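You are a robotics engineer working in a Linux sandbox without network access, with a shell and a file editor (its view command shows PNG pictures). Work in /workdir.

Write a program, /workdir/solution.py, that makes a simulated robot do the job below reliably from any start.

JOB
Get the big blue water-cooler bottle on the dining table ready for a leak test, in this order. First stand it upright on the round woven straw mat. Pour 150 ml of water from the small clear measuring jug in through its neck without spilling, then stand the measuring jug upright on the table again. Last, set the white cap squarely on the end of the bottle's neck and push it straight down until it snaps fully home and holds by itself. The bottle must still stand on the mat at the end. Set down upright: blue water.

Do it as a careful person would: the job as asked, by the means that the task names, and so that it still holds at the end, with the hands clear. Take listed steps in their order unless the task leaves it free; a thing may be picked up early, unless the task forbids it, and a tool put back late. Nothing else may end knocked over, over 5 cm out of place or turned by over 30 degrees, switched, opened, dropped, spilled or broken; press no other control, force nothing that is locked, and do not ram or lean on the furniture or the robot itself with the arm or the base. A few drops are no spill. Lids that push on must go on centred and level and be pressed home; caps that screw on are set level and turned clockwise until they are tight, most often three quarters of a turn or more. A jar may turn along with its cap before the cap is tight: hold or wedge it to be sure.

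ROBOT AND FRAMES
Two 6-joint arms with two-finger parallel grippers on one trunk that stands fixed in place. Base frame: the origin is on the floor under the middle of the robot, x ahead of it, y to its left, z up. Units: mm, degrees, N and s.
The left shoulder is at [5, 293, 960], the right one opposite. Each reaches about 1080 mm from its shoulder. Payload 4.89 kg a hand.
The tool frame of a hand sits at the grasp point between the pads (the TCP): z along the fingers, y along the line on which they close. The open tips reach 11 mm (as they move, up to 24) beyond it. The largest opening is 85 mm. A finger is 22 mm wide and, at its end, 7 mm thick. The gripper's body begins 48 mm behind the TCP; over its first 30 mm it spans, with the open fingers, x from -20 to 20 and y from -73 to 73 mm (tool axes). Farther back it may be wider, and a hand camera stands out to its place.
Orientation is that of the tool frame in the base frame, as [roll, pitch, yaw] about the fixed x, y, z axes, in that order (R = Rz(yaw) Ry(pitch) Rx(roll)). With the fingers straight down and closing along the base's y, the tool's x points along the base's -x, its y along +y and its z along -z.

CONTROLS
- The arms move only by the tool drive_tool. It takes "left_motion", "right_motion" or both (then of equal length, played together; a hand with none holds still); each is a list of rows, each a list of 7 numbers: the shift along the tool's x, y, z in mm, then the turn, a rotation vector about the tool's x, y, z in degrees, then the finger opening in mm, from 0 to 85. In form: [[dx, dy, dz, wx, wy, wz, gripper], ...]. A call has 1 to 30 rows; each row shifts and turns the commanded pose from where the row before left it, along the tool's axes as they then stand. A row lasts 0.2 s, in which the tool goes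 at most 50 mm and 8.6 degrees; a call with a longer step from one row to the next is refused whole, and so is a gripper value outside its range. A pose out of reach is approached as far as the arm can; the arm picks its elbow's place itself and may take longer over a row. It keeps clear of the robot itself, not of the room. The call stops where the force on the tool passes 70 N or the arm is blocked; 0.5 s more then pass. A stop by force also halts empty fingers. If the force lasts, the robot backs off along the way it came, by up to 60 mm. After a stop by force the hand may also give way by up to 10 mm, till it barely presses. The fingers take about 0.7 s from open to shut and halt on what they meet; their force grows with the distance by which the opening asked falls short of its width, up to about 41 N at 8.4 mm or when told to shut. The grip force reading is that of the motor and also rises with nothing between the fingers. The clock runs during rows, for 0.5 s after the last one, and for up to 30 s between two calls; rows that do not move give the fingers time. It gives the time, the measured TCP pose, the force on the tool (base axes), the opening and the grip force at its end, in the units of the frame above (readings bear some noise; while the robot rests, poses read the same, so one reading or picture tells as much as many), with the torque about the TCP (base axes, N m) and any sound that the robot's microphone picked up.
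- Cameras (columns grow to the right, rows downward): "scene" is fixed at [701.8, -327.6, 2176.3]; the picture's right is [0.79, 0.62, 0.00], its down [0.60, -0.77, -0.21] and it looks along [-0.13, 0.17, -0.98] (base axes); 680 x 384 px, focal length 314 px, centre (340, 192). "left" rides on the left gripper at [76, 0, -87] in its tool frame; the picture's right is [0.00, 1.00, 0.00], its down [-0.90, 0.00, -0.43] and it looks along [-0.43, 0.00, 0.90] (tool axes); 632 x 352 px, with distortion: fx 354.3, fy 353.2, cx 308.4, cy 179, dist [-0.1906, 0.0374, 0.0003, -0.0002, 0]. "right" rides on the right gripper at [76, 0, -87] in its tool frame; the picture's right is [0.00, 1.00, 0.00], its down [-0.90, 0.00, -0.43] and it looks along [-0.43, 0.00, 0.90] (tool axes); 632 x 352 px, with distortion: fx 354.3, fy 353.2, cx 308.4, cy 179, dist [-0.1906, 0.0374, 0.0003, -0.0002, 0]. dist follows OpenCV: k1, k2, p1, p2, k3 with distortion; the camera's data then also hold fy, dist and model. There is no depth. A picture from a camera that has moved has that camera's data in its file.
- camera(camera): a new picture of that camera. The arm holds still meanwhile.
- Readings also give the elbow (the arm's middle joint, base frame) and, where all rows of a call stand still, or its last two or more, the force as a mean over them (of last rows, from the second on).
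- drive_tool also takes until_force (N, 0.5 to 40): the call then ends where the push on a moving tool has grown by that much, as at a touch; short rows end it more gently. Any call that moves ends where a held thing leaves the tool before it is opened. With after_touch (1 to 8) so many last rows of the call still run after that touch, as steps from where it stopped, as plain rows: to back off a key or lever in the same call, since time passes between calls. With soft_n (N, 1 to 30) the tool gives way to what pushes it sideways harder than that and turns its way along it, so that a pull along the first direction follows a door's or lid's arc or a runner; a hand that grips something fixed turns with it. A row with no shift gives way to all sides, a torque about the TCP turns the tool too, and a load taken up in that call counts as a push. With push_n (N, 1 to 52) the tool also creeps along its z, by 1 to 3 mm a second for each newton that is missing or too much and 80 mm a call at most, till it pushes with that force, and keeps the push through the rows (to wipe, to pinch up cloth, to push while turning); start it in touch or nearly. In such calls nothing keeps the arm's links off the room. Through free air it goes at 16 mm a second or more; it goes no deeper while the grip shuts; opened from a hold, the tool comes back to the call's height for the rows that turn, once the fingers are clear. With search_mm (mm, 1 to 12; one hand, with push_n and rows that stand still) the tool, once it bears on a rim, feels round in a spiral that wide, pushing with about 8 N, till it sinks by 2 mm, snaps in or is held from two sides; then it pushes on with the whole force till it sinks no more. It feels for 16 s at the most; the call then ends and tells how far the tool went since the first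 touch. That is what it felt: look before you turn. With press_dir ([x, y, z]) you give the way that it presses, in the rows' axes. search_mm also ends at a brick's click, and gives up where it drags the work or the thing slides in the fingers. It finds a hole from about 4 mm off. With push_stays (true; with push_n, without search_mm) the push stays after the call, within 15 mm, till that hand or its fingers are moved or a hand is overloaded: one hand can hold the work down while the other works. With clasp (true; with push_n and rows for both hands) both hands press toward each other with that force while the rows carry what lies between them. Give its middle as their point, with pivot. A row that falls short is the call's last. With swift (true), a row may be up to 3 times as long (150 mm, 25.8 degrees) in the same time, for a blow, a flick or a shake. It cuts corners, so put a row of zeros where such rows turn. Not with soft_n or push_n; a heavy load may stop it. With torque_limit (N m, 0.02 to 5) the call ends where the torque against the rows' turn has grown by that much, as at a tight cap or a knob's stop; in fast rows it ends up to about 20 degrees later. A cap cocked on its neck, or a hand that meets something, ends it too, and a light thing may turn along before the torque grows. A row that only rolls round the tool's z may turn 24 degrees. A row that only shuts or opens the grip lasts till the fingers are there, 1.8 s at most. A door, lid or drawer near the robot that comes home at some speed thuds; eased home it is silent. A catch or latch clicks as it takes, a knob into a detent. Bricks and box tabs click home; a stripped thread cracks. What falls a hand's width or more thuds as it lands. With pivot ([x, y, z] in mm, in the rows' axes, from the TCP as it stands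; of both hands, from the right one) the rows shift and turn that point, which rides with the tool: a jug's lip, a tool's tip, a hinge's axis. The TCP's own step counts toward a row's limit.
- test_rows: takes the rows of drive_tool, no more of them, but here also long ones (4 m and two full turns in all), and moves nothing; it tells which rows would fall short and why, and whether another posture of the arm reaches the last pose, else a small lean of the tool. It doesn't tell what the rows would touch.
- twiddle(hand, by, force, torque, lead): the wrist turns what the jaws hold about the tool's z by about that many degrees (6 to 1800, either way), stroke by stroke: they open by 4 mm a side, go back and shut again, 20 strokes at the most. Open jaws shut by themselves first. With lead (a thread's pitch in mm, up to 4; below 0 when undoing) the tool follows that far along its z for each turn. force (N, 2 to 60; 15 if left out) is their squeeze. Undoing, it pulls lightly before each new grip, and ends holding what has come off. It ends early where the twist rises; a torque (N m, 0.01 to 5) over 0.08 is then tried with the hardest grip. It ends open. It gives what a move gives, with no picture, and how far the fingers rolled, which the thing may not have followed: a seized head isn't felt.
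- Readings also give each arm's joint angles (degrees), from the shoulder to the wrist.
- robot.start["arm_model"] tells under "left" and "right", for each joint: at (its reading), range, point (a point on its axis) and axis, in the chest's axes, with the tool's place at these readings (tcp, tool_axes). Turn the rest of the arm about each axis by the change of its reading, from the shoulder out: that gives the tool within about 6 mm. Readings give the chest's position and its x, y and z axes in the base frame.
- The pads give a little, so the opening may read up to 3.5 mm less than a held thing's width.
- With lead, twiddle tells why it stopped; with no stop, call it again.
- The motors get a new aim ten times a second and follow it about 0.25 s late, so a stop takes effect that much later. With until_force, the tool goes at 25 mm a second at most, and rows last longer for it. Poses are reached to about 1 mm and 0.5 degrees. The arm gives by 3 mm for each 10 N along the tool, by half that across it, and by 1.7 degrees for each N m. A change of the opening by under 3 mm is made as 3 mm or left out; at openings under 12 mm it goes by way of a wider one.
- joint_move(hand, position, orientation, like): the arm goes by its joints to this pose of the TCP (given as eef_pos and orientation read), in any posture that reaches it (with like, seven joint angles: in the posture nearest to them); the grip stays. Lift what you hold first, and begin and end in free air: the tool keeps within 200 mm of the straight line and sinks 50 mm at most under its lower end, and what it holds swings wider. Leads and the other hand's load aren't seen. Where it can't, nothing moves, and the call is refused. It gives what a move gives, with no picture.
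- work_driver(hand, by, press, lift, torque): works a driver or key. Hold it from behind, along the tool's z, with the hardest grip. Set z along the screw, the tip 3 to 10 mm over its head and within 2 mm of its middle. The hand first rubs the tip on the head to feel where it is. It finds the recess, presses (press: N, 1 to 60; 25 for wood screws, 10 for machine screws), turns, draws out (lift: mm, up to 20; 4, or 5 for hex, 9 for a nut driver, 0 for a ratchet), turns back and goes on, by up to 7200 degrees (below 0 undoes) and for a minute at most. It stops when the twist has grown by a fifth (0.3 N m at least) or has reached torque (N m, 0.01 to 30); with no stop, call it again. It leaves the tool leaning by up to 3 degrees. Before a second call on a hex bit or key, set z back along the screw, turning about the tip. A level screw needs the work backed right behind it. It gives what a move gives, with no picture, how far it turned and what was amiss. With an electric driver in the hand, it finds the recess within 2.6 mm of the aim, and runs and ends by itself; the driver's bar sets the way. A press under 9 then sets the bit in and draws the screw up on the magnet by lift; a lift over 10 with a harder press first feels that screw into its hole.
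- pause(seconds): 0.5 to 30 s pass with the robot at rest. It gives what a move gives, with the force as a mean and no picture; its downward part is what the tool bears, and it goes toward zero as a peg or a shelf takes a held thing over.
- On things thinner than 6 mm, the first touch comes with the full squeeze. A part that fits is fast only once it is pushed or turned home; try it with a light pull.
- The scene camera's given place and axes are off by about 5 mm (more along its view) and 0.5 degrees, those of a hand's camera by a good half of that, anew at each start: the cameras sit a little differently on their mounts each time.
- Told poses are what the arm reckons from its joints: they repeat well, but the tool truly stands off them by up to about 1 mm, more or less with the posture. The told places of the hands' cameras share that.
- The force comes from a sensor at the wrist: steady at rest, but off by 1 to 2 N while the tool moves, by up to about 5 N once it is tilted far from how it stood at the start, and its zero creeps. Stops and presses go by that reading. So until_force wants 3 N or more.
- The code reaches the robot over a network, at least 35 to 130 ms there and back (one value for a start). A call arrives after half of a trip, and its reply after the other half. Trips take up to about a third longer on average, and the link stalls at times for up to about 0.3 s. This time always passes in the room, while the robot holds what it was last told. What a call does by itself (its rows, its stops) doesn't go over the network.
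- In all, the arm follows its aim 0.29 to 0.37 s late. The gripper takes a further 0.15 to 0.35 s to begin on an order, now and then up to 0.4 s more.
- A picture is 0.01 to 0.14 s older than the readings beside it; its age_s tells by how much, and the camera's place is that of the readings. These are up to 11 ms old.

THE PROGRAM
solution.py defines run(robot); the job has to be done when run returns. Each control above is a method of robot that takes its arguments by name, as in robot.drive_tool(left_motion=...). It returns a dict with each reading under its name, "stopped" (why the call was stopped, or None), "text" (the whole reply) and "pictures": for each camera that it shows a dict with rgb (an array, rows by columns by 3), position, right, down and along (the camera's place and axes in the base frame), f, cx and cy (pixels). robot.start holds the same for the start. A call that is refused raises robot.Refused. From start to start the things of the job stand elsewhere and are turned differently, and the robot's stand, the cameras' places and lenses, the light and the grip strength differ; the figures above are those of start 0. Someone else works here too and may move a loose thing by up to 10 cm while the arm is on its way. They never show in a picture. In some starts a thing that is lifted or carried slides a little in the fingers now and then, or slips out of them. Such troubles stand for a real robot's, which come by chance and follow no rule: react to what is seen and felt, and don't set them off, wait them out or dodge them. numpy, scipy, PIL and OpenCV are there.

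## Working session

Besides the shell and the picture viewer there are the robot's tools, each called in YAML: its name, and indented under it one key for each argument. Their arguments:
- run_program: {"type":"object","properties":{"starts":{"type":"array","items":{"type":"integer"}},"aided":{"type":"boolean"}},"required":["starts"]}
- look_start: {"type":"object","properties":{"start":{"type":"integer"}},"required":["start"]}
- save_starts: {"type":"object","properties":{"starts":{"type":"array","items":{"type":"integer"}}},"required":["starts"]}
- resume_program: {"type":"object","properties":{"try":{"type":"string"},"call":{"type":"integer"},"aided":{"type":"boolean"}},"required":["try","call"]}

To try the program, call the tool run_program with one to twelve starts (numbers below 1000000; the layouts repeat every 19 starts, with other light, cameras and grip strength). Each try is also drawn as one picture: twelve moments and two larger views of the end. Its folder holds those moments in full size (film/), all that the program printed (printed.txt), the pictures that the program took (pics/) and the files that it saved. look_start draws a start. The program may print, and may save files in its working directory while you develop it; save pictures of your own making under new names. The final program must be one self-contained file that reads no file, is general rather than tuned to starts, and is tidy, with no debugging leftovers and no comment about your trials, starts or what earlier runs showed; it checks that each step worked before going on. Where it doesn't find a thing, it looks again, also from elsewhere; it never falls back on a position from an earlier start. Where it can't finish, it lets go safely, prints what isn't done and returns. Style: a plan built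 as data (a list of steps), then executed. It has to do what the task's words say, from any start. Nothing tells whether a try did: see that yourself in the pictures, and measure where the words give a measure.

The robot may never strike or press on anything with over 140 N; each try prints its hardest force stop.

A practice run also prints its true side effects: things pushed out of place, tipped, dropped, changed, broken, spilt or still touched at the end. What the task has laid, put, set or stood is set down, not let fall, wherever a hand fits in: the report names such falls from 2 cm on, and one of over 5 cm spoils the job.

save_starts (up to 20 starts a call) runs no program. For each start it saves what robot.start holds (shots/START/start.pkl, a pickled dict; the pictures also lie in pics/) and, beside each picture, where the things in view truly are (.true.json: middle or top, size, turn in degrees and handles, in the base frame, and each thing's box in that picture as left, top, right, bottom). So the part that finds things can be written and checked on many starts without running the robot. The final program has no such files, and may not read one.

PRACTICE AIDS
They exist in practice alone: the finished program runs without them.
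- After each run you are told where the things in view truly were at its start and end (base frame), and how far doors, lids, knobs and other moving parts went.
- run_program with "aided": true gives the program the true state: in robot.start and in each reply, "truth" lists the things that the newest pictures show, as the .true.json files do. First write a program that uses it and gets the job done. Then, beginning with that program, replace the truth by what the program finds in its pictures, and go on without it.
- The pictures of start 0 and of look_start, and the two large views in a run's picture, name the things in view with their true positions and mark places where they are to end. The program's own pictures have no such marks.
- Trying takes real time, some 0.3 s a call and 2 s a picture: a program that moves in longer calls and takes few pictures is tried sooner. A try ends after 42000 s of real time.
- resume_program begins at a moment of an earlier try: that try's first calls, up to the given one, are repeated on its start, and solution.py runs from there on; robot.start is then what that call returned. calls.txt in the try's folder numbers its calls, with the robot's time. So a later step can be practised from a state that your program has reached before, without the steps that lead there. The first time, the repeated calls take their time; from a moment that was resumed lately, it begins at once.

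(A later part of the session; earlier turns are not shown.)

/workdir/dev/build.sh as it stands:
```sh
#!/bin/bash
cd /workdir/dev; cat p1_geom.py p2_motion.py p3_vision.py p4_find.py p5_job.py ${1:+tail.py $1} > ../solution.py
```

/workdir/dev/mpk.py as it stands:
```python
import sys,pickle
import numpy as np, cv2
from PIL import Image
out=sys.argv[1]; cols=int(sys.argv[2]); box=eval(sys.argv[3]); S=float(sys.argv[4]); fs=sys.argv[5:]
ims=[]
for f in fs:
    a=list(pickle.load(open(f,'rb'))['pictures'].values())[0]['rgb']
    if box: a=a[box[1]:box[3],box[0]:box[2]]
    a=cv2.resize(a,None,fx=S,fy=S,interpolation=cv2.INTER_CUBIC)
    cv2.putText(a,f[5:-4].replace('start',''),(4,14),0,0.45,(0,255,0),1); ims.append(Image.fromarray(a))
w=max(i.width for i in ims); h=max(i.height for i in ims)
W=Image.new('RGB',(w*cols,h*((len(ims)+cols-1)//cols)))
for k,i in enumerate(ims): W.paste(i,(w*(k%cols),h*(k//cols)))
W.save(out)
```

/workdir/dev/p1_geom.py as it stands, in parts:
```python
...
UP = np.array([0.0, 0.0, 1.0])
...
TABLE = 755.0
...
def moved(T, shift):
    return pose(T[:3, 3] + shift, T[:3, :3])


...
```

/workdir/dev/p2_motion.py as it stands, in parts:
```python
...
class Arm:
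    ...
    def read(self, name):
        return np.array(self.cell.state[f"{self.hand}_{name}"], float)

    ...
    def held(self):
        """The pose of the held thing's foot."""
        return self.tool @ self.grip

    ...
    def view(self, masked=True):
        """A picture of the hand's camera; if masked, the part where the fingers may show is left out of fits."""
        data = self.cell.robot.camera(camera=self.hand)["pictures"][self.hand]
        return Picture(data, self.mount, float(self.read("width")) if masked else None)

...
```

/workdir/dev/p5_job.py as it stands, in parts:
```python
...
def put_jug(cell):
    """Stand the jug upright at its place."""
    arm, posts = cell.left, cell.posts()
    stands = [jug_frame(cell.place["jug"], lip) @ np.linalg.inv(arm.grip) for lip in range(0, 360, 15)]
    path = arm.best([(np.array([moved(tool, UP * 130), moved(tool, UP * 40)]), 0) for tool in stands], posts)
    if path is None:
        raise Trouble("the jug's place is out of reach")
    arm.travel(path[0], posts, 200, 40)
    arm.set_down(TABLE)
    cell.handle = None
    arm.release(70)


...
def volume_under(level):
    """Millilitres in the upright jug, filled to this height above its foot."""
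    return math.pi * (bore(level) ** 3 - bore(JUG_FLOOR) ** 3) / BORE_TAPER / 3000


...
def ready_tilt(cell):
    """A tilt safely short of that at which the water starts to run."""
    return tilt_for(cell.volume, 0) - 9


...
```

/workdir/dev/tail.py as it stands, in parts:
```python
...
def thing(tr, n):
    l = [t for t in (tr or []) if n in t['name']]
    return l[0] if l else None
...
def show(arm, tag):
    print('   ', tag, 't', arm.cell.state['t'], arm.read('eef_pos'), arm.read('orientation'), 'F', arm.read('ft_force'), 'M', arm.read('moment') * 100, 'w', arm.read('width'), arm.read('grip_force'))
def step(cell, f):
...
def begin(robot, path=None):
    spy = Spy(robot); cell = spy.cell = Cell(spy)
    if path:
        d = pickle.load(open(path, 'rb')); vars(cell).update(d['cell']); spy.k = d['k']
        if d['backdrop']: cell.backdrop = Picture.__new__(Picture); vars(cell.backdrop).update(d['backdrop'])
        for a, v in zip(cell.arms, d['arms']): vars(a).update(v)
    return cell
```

```bash
cd /workdir/dev; python3 - <<'E'
def sub(f,a,b):
    s=open(f).read(); assert s.count(a)==1,(f,a,s.count(a)); open(f,'w').write(s.replace(a,b))
sub('p5_job.py',"np.array([moved(tool, UP * 130), moved(tool, UP * 40)]), 0) for tool in stands], posts)","np.array([moved(tool, UP * 130), tool]), 0) for tool in stands], posts, floor=TABLE - 70)")
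E
cat > e10.py <<'E'
def report(cell, f):
    if f is true_camera: print('    mount', cell.left.mount * [1, 1, 1, 10, 10, 10])
    if f is watch_neck: print('    mount', cell.right.mount * [1, 1, 1, 10, 10, 10])
    if f is gauge_water: print('    volume', round(cell.volume, 1), 'top view', round(volume_under(cell.water[2] - TABLE), 1))
    if f is take_jug: show(cell.left, 'jug'); print('    pre', cell.water is not None and round(volume_under(cell.water[2] - TABLE), 1)); cell.left.view(); print('   ', thing(cell.robot.truth, 'measuring'))
    if f is take_cap: show(cell.left, 'cap')
    if f is bring_jug: show(cell.left, 'ready'); print('    tilt', np.degrees(np.arccos(cell.left.held[2, 2])).round(1), ready_tilt(cell).round(1), thing(cell.robot.truth, 'measuring'))
def run(robot):
    cell = begin(robot)
    for f in (find_things, true_camera, make_room, place_bottle, gauge_neck, watch_neck, gauge_water, take_jug, bring_jug, return_jug, take_cap, bring_cap):
        step(cell, f); report(cell, f)
E
./build.sh; cd ..; cat > dev/fk.sh <<'E'
#!/bin/bash
cd /workdir; S=${1:-"find_things true_camera make_room place_bottle gauge_neck watch_neck gauge_water take_jug bring_jug pour return_jug take_cap bring_cap"}
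for r in "range(0,10)" "range(10,19)"; do OMP_NUM_THREADS=1 python3 dev/fake.py "$r" "$S" > "/tmp/g_$r.txt" 2>&1 & done; wait; cat /tmp/g_range*.txt | grep -v -e tilts -e '^ [0-9. ]*\]$' 
E
chmod +x dev/fk.sh; dev/fk.sh; dev/build.sh e10.py
```

```text
 0 0 20 27 58 76 81 97 109 119 127 144 160 165 | room (-3, 'return_jug:left') ease (22, 'true_camera') pics 20 cpu 1 {} [850. 201.]
 1 0 19 27 60 73 79 89 101 111 120 136 148 153 | room (-3, 'return_jug:left') ease (5, 'true_camera') pics 20 cpu 1 {} [849. 149.]
 2 0 20 27 57 70 75 85 98 108 116 132 144 149 | room (-3, 'return_jug:left') ease (14, 'place_bottle') pics 20 cpu 1 {} [849. 252.]
 3 0 19 56 89 106 112 125 138 148 157 173 184 189 | room (-3, 'return_jug:left') ease (20, 'place_bottle') pics 22 cpu 1 {} [820. 410.]
 4 0 19 28 58 71 77 87 100 110 118 135 146 151 | room (-3, 'return_jug:left') ease (21, 'place_bottle') pics 20 cpu 1 {} [851. 200.]
 5 0 19 27 57 71 76 87 101 111 119 136 152 157 | room (-3, 'return_jug:left') ease (6, 'true_camera') pics 20 cpu 1 {} [849. 197.]
 6 0 20 33 64 75 80 92 105 115 124 140 157 162 | room (-3, 'return_jug:left') ease (22, 'true_camera') pics 20 cpu 1 {} [849. 252.]
 7 0 20 27 59 75 81 93 106 116 125 142 153 158 | room (-3, 'return_jug:left') ease (19, 'true_camera') pics 20 cpu 1 {} [850. 201.]
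 8 0 20 28 61 75 80 93 105 115 123 139 151 156 | room (-3, 'return_jug:left') ease (21, 'true_camera') pics 20 cpu 1 {} [850. 147.]
 9 0 20 28 59 72 78 88 101 111 120 137 148 153 | room (-3, 'return_jug:left') ease (18, 'true_camera') pics 20 cpu 1 {} [850. 250.]
10 0 20 27 57 74 79 91 104 115 123 140 153 158 | room (-3, 'return_jug:left') ease (21, 'true_camera') pics 20 cpu 1 {} [852. 199.]
11 0 19 27 58 75 81 92 105 116 125 141 157 162 | room (-3, 'return_jug:left') ease (17, 'true_camera') pics 20 cpu 1 {} [900. 199.]
12 0 20 27 60 74 79 89 101 111 120 136 147 152 | room (-3, 'return_jug:left') ease (8, 'gauge_water') pics 20 cpu 1 {} [848. 199.]
13 0 20 27 58 71 77 87 101 110 119 135 147 151 | room (-3, 'return_jug:left') ease (13, 'true_camera') pics 20 cpu 1 {} [849. 200.]
14 0 19 27 58 71 77 87 100 110 119 135 147 152 | room (-3, 'return_jug:left') ease (18, 'gauge_water') pics 20 cpu 1 {} [849. 199.]
15 0 19 27 58 75 80 91 104 114 122 139 150 155 | room (-3, 'return_jug:left') ease (14, 'true_camera') pics 20 cpu 1 {} [850. 146.]
16 0 19 56 89 102 108 118 131 141 149 166 180 184 | room (-3, 'return_jug:left') ease (19, 'place_bottle') pics 22 cpu 1 {} [721. 470.]
17 0 20 27 58 71 77 87 101 110 118 134 145 150 | room (-3, 'return_jug:left') ease (21, 'true_camera') pics 20 cpu 1 {} [850. 200.]
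18 0 19 56 89 103 109 122 134 144 152 168 179 184 | room (-3, 'return_jug:left') ease (20, 'place_bottle') pics 22 cpu 1 {} [870. 322.]
```

run_program:
  starts: [3,7,0,18]
  aided: true

```text
start 3: the program ran to its end; ended at 185 s after 74 calls; force stops 0; side effects: water jug/cap is still touched; picture: runs/012_start3/film.png
truly, at the start (base frame, mm): five-gallon water jug middle [664.0, -179.0, 994.0], turned -104.0 degrees; woven place mat middle [641.0, 235.0, 757.0], turned 76.0 degrees; measuring jug middle [535.0, 507.0, 818.0], turned -118.0 degrees; dining table top [650.0, 50.0, 755.0], turned 90.0 degrees
truly, at the end (base frame, mm): five-gallon water jug middle [640.0, 230.0, 998.0], turned -104.0 degrees; woven place mat middle [641.0, 235.0, 757.0], turned 76.0 degrees; measuring jug middle [557.0, 515.0, 818.0], turned -42.0 degrees; dining table top [650.0, 50.0, 755.0], turned 90.0 degrees; water jug cap middle [642.0, 231.0, 1293.0], turned 88.0 degrees
: [-4.5, -3.6], 'cap': [1.1, -1.9], 'jug': [-6.1, -1.8]}
    mount [0.1 1.6 4.1 1.2 0.6 0.8]
       55.4 ["stopped in row 12 (left hand): the force on the tool changed by as much as was asked; the commanded pose now lies on the row's line, as far along as the tool got"]
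make_room call 24 t 59.1 wall 96 {'bottle': [-3.7, -2.4], 'mat': [4.5, -3.5], 'cap': [-28.9, 238.1], 'jug': [1.4, -1.1]}
       89.0 ["stopped in row 12 (right hand): the force on the tool changed by as much as was asked; the commanded pose now lies on the row's line, as far along as the tool got"]
place_bottle call 37 t 92.9 wall 151 {'bottle': [1.5, -2.4], 'mat': [4.6, -3.4], 'jug': [1.4, -1.1]}
gauge_neck call 43 t 110.2 wall 173 {'bottle': [2.2, -2.0], 'mat': [4.6, -3.4], 'jug': [1.4, -1.1]}
watch_neck call 45 t 116.0 wall 180 {'bottle': [2.2, -2.0], 'mat': [4.6, -3.4], 'jug': [1.4, -1.1]}
    mount [-8.2  2.6 -0.7  0.   0.   0. ]
gauge_water call 50 t 129.4 wall 198 {'bottle': [2.2, -2.0], 'mat': [4.6, -3.4], 'cap': [1.1, -1.9], 'jug': [1.5, -1.1]}
    volume 247.2 top view 248.8
take_jug call 55 t 143.4 wall 219 {'bottle': [2.2, -2.0], 'mat': [4.6, -3.4], 'cap': [1.1, -1.9]}
    jug t 143.4 [561.1 486.5 992.5] [-179.6   -0.2 -157.8] F [-0.2 -0.3 -5. ] M [-11. -12.   0.] w 3.3 33.4
    pre False
    {'name': 'measuring jug', 'centre': [537.0, 505.0, 946.0], 'size': [133.0, 86.0, 125.0], 'yaw': -121.0, 'tilt': 3, 'foot_top_z': [880.0, 1012.0], 'handles': [[507.0, 455.0, 958.0]]}
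bring_jug call 60 t 152.9 wall 273 {'bottle': [2.2, -2.0], 'mat': [4.6, -3.4]}
    slip [-0.  -2.   4.5] [ 2.4 -0.   0. ]
    ready t 152.9 [ 711.1  205.  1336.9] [-130.    -0.2 -108.7] F [-3.7  1.5 -5.5] M [ -9. -33.   0.] w 2.7 33.5
    tilt 53.1 50.6 {'name': 'measuring jug', 'centre': [728.0, 184.0, 1283.0], 'size': [133.0, 86.0, 125.0], 'yaw': -83.0, 'tilt': 52, 'foot_top_z': [1187.0, 1379.0], 'handles': [[727.0, 134.0, 1315.0]]}
       166.2 ["stopped in row 12 (left hand): the force on the tool changed by as much as was asked; the commanded pose now lies on the row's line, as far along as the tool got"]
return_jug call 66 t 169.7 wall 371 {'bottle': [2.2, -2.0], 'mat': [4.6, -3.4], 'jug': [-180.1, 319.7]}
take_cap call 71 t 180.3 wall 392 {'bottle': [2.2, -2.0], 'mat': [4.6, -3.4], 'jug': [3.9, -4.5]}
    cap t 180.3 [821.7 438.  870. ] [-179.9  -45.3  -75.1] F [-3.   1.6  1. ] M [-15. -37.  20.] w 56.7 5.2
bring_cap call 74 t 185.1 wall 403 {'bottle': [2.2, -2.0], 'mat': [4.6, -3.4], 'jug': [3.9, -4.5]}

start 7: the program ran to its end; ended at 152 s after 62 calls; force stops 0; side effects: water jug/cap is still touched; picture: runs/012_start7/film.png
truly, at the start (base frame, mm): five-gallon water jug middle [736.0, -382.0, 994.0], turned -92.0 degrees; woven place mat middle [552.0, 26.0, 757.0], turned 155.0 degrees; measuring jug middle [499.0, 394.0, 818.0], turned -127.0 degrees; dining table top [650.0, 50.0, 755.0], turned 90.0 degrees
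truly, at the end (base frame, mm): five-gallon water jug middle [553.0, 31.0, 998.0], turned -92.0 degrees; woven place mat middle [552.0, 26.0, 757.0], turned 155.0 degrees; measuring jug middle [527.0, 396.0, 818.0], turned -54.0 degrees; dining table top [650.0, 50.0, 755.0], turned 90.0 degrees; water jug cap middle [555.0, 32.0, 1293.0], turned 75.0 degrees
find_things call 1 t 0.0 wall 3 {'bottle': [1.3, -4.9], 'mat': [-0.2, -3.0], 'jug': [-1.4, -0.9]}
true_camera call 8 t 20.8 wall 32 {'bottle': [1.3, -4.9], 'mat': [-0.2, -3.0], 'cap': [1.8, 0.9], 'jug': [-1.4, -0.9]}
    mount [-1.3 -1.6  8.6 -0.1  0.5 -0.3]
make_room call 12 t 29.0 wall 45 {'bottle': [1.3, -4.9], 'mat': [1.2, -0.6], 'jug': [2.0, 1.0]}
       57.2 ["stopped in row 11 (right hand): the force on the tool changed by as much as was asked; the commanded pose now lies on the row's line, as far along as the tool got"]
place_bottle call 25 t 61.0 wall 99 {'bottle': [-0.1, 3.1], 'mat': [0.7, -0.3], 'jug': [2.0, 1.0]}
gauge_neck call 31 t 77.3 wall 120 {'bottle': [2.0, 0.9], 'mat': [0.7, -0.3], 'jug': [2.0, 1.0]}
watch_neck call 33 t 82.7 wall 128 {'bottle': [2.0, 0.9], 'mat': [0.7, -0.3], 'jug': [2.0, 1.0]}
    mount [ 1.3  0.5 -0.1  0.   0.   0. ]
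gauge_water call 38 t 95.0 wall 147 {'bottle': [2.0, 0.9], 'mat': [0.7, -0.3], 'jug': [1.9, 1.0]}
    volume 218.6 top view 223.4
take_jug call 43 t 109.0 wall 167 {'bottle': [2.0, 0.9], 'mat': [0.7, -0.3], 'cap': [1.8, 0.9]}
    jug t 109.0 [524.2 372.7 991.4] [-179.7    0.  -167.6] F [-0.3 -0.2 -4.7] M [-15.  -9.   0.] w 2.8 16.7
    pre False
    {'name': 'measuring jug', 'centre': [502.0, 394.0, 946.0], 'size': [133.0, 86.0, 125.0], 'yaw': -132.0, 'tilt': 3, 'foot_top_z': [880.0, 1012.0], 'handles': [[463.0, 351.0, 958.0]]}
bring_jug call 48 t 118.9 wall 216 {'bottle': [2.0, 0.9], 'mat': [0.7, -0.3]}
    slip [-0.   1.2 -1.7] [ 1.6 -0.  -0. ]
    ready t 118.9 [ 610.9  -12.  1338. ] [-128.1    0.3 -128.1] F [-0.9 -1.7 -4.7] M [17.  2. 16.] w 2.8 16.2
    tilt 54.1 53.0 {'name': 'measuring jug', 'centre': [615.0, -37.0, 1289.0], 'size': [133.0, 86.0, 125.0], 'yaw': -105.0, 'tilt': 53, 'foot_top_z': [1193.0, 1386.0], 'handles': [[595.0, -82.0, 1323.0]]}
       132.5 ["stopped in row 12 (left hand): the force on the tool changed by as much as was asked; the commanded pose now lies on the row's line, as far along as the tool got"]
return_jug call 54 t 135.9 wall 324 {'bottle': [2.0, 0.9], 'mat': [0.7, -0.3], 'jug': [-106.6, 428.8]}
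take_cap call 59 t 147.7 wall 345 {'bottle': [2.0, 0.9], 'mat': [0.7, -0.3], 'jug': [-0.8, -0.9]}
    cap t 147.7 [851.8 201.4 869.2] [-179.7  -45.4  -74.9] F [-0.6 -1.5  0.5] M [16. -2.  5.] w 57.2 5.2
bring_cap call 62 t 152.1 wall 356 {'bottle': [2.0, 0.9], 'mat': [0.7, -0.3], 'jug': [-0.8, -0.9]}

start 0: the program crashed; ended at 47 s after 19 calls; force stops 0; side effects: water jug is still touched; picture: runs/012_start0/film.png
truly, at the start (base frame, mm): five-gallon water jug middle [666.0, -368.0, 994.0], turned -11.0 degrees; woven place mat middle [595.0, 107.0, 757.0], turned -166.0 degrees; measuring jug middle [739.0, 501.0, 818.0], turned 59.0 degrees; dining table top [650.0, 50.0, 755.0], turned 90.0 degrees
truly, at the end (base frame, mm): five-gallon water jug middle [665.0, -367.0, 994.0], turned -11.0 degrees; woven place mat middle [595.0, 107.0, 757.0], turned -166.0 degrees; measuring jug middle [739.0, 501.0, 818.0], turned 59.0 degrees; dining table top [650.0, 50.0, 755.0], turned 90.0 degrees
find_things call 1 t 0.0 wall 3 {'bottle': [1.1, 7.1], 'mat': [-1.7, 12.5], 'jug': [-3.1, 18.0]}
true_camera call 8 t 20.8 wall 33 {'bottle': [1.1, 7.1], 'mat': [-1.7, 12.5], 'cap': [1.0, 1.1], 'jug': [-3.1, 18.0]}
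    mount [-0.6 -0.5  1.2 -0.4  0.3  0.3]
make_room call 12 t 28.6 wall 45 {'bottle': [1.1, 7.1], 'mat': [2.2, -1.9], 'jug': [1.1, 1.3]}
Traceback (most recent call last):
  File "solution.py", line 1307, in run
    step(cell, f); report(cell, f)
    ~~~~^^^^^^^^^
  File "solution.py", line 1275, in step
    f(cell)
    ~^^^^^^
  File "solution.py", line 946, in place_bottle
    raise Trouble("the bottle did not come up")
<run_path>.Trouble: the bottle did not come up

start 18: the program ran to its end; ended at 184 s after 73 calls; force stops 0; side effects: water jug/cap is still touched; picture: runs/012_start18/film.png
truly, at the start (base frame, mm): five-gallon water jug middle [640.0, -108.0, 994.0], turned 9.0 degrees; woven place mat middle [596.0, 287.0, 757.0], turned 13.0 degrees; measuring jug middle [568.0, 529.0, 818.0], turned -34.0 degrees; dining table top [700.0, 50.0, 755.0], turned 90.0 degrees
truly, at the end (base frame, mm): five-gallon water jug middle [600.0, 282.0, 998.0], turned 9.0 degrees; woven place mat middle [596.0, 287.0, 757.0], turned 13.0 degrees; measuring jug middle [569.0, 528.0, 818.0], turned -36.0 degrees; dining table top [700.0, 50.0, 755.0], turned 90.0 degrees; water jug cap middle [600.0, 278.0, 1291.0], turned 78.0 degrees
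-2.2], 'mat': [-7.0, -1.8], 'cap': [0.0, -1.5], 'jug': [-10.2, -1.1]}
    mount [-0.5  0.7 -1.4 -0.9  0.3 -0.8]
       56.5 ["stopped in row 12 (left hand): the force on the tool changed by as much as was asked; the commanded pose now lies on the row's line, as far along as the tool got"]
make_room call 24 t 60.3 wall 97 {'bottle': [-1.6, -2.2], 'mat': [2.2, -5.5], 'cap': [-30.0, 118.5], 'jug': [-0.3, -1.1]}
       90.8 ["stopped in row 12 (right hand): the force on the tool changed by as much as was asked; the commanded pose now lies on the row's line, as far along as the tool got"]
place_bottle call 37 t 94.8 wall 155 {'bottle': [-0.7, -3.6], 'mat': [2.4, -5.3], 'jug': [-0.3, -1.1]}
gauge_neck call 42 t 108.8 wall 173 {'bottle': [1.0, -1.7], 'mat': [2.4, -5.3], 'jug': [-0.3, -1.1]}
watch_neck call 44 t 114.9 wall 181 {'bottle': [1.0, -1.7], 'mat': [2.4, -5.3], 'jug': [-0.3, -1.1]}
    mount [ 0.2 -0.6  0.2  0.   0.   0. ]
gauge_water call 49 t 128.3 wall 199 {'bottle': [1.0, -1.7], 'mat': [2.4, -5.3], 'jug': [-0.2, -1.2]}
    volume 206.8 top view 213.0
take_jug call 54 t 141.5 wall 219 {'bottle': [1.0, -1.7], 'mat': [2.4, -5.3], 'cap': [0.0, -1.5]}
    jug t 141.5 [589.5 550.3 991.4] [-179.8    0.1  -74.2] F [ 1.4  0.  -4.3] M [ 5.  4. -1.] w 4.5 26.2
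    pre False
    {'name': 'measuring jug', 'centre': [569.0, 529.0, 946.0], 'size': [133.0, 86.0, 125.0], 'yaw': -35.0, 'tilt': 3, 'foot_top_z': [880.0, 1013.0], 'handles': [[617.0, 496.0, 958.0]]}
bring_jug call 59 t 150.9 wall 264 {'bottle': [1.0, -1.7], 'mat': [2.4, -5.3]}
    slip [-0.  -1.5  0.2] [ 0.5 -0.  -0. ]
    ready t 150.9 [ 669.3  261.9 1337.6] [-126.9    0.3 -105. ] F [ 0.3  3.6 -3.4] M [-25.  19. -39.] w 4.5 25.7
    tilt 54.3 53.9 {'name': 'measuring jug', 'centre': [685.0, 242.0, 1291.0], 'size': [133.0, 86.0, 125.0], 'yaw': -80.0, 'tilt': 55, 'foot_top_z': [1193.0, 1388.0], 'handles': [[686.0, 195.0, 1327.0]]}
       164.2 ["stopped in row 12 (left hand): the force on the tool changed by as much as was asked; the commanded pose now lies on the row's line, as far along as the tool got"]
return_jug call 65 t 168.1 wall 365 {'bottle': [1.0, -1.7], 'mat': [2.4, -5.3], 'jug': [-131.1, 276.3]}
take_cap call 70 t 179.7 wall 388 {'bottle': [1.0, -1.7], 'mat': [2.4, -5.3], 'jug': [-1.8, -1.4]}
    cap t 179.7 [870.3 319.2 868.4] [179.9 -44.9 -75. ] F [ 0.7  1.6 -0.9] M [-26.   0. -15.] w 57.0 4.5
bring_cap call 73 t 184.0 wall 399 {'bottle': [1.0, -1.7], 'mat': [2.4, -5.3], 'jug': [-1.8, -1.4]}
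```

```bash
cd /workdir; tail -8 runs/012_start0/calls.txt; python3 dev/mpk.py /tmp/m.png 3 "None" 1 runs/012_start0/v*place_bottle.pkl runs/008_start0/v08*.pkl runs/012_start{3,7,18}/v*take_jug.pkl $(for n in 3 7 18; do ls runs/012_start$n/v*bring_jug.pkl | tail -1; done)
```

```text
12 28.6 s camera
13 30.8 s drive_tool
14 30.8 s camera
15 35.6 s drive_tool
16 35.7 s camera
17 41.3 s drive_tool
18 43.4 s drive_tool
19 46.6 s drive_tool
```

View /tmp/m.png

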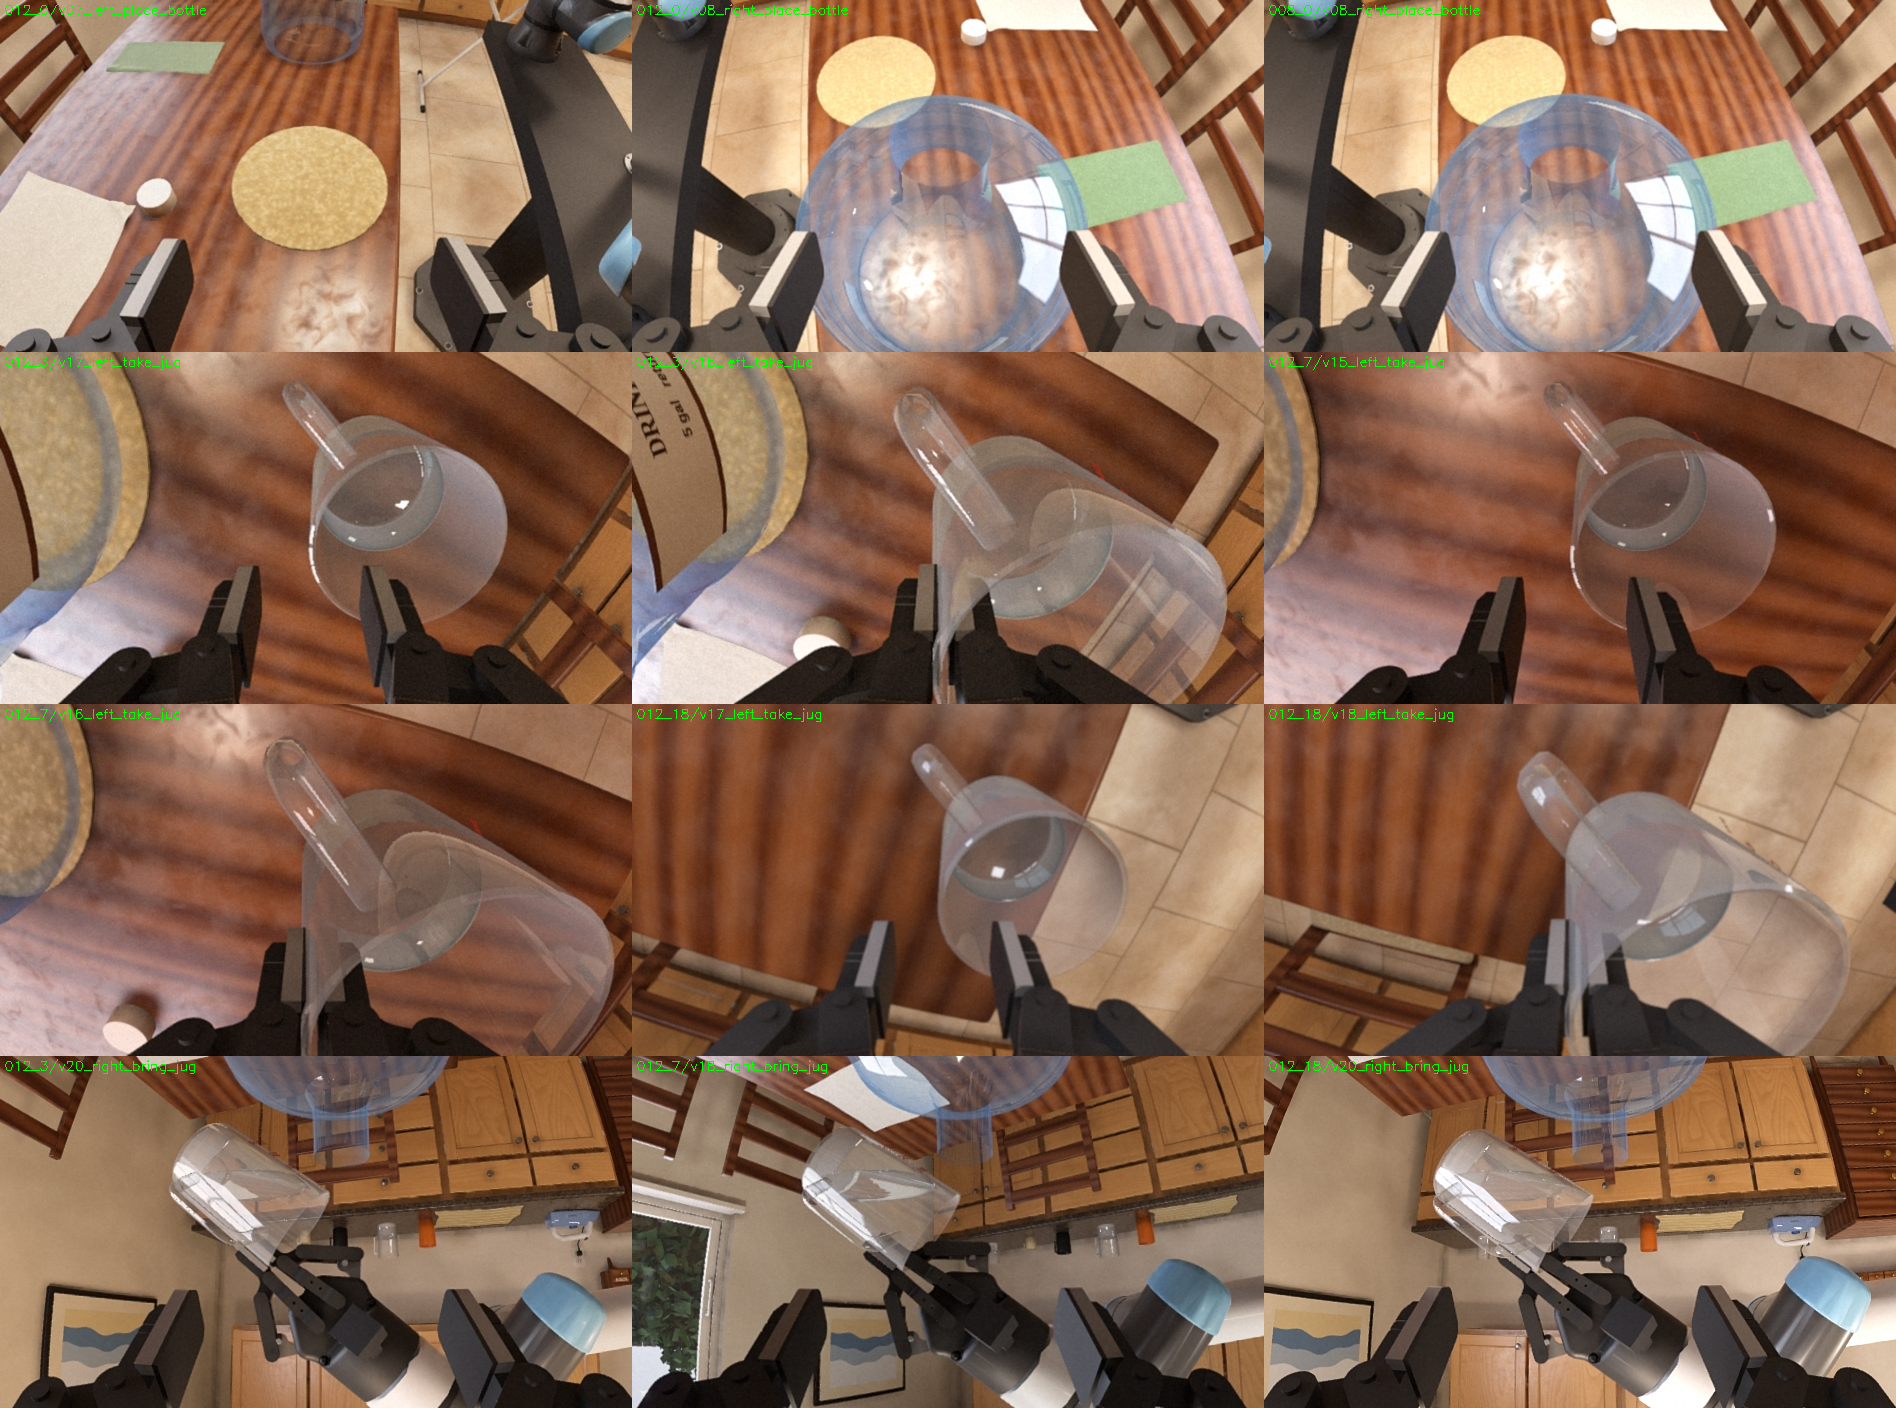

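View /workdir/runs/012_start0/film.png

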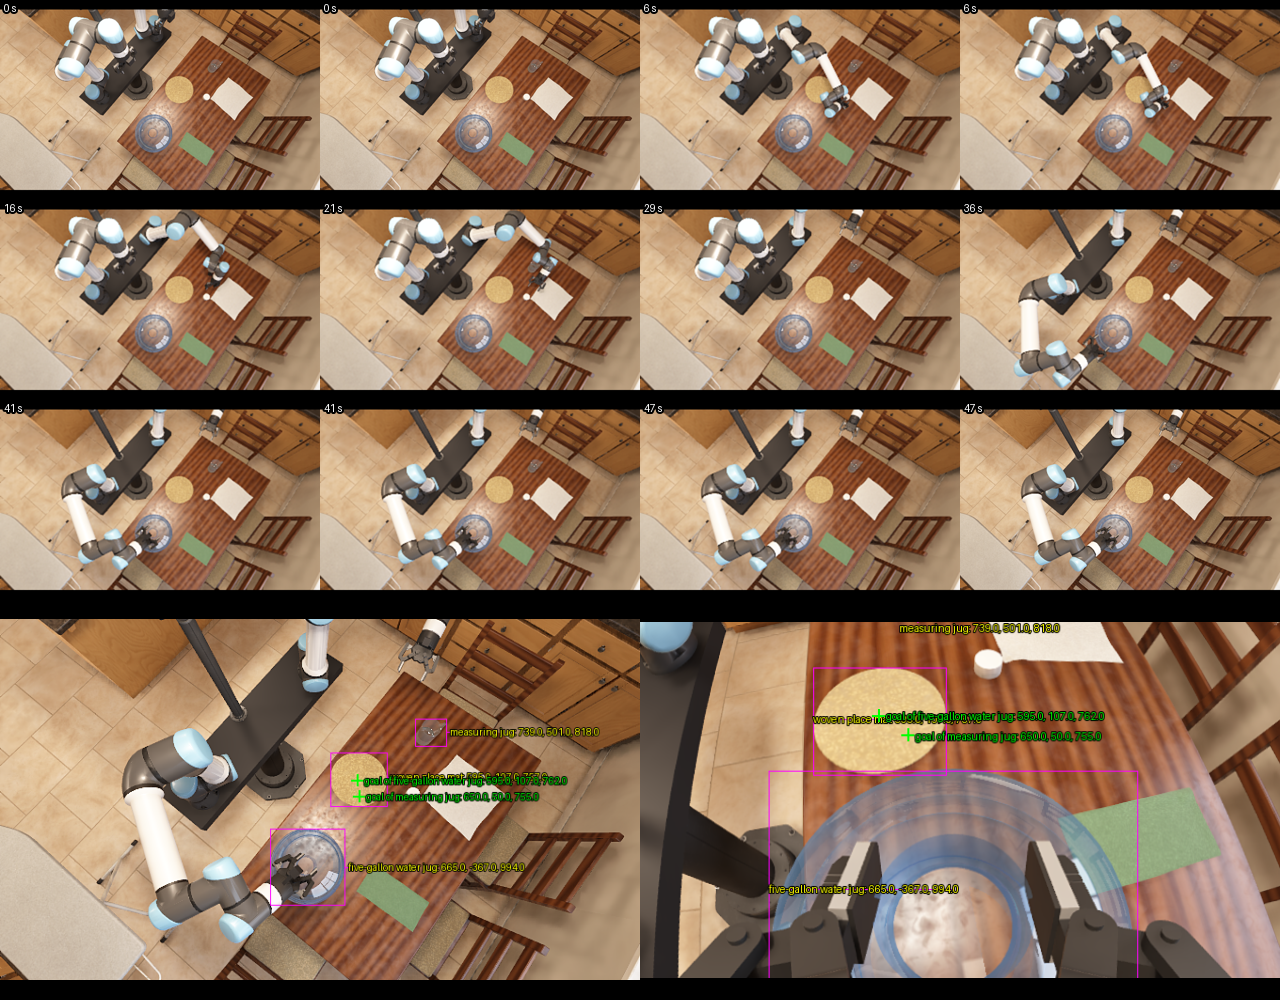

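```bash
cd /workdir; ls dev runs; cat dev/build.sh; wc -l dev/p*.py dev/tail.py dev/e10.py
```

```text
dev:
base.py
build.sh
cam.py
dv.py
e1.py
e10.py
e2.py
e3.py
e4.py
e5.py
e6.py
e7.py
e8.py
e9.py
ecommon.py
fake.py
fk.sh
layouts.pkl
mont.py
mpk.py
p1_geom.py
p2_motion.py
p3_vision.py
p4_find.py
p5_job.py
tail.py

runs:
002_start0
003_start0
004_start0
005_start12
006_start0
007_start1
007_start10
007_start13
007_start16
007_start18
007_start2
007_start3
007_start4
007_start5
007_start6
007_start7
007_start8
008_start0
008_start18
008_start3
008_start6
009_start0
010_start3
011_start18
011_start3
011_start6
011_start7
012_start0
012_start18
012_start3
012_start7
#!/bin/bash
cd /workdir/dev; cat p1_geom.py p2_motion.py p3_vision.py p4_find.py p5_job.py ${1:+tail.py $1} > ../solution.py
  157 dev/p1_geom.py
  269 dev/p2_motion.py
  157 dev/p3_vision.py
  157 dev/p4_find.py
  502 dev/p5_job.py
   54 dev/tail.py
   11 dev/e10.py
 1307 total
```

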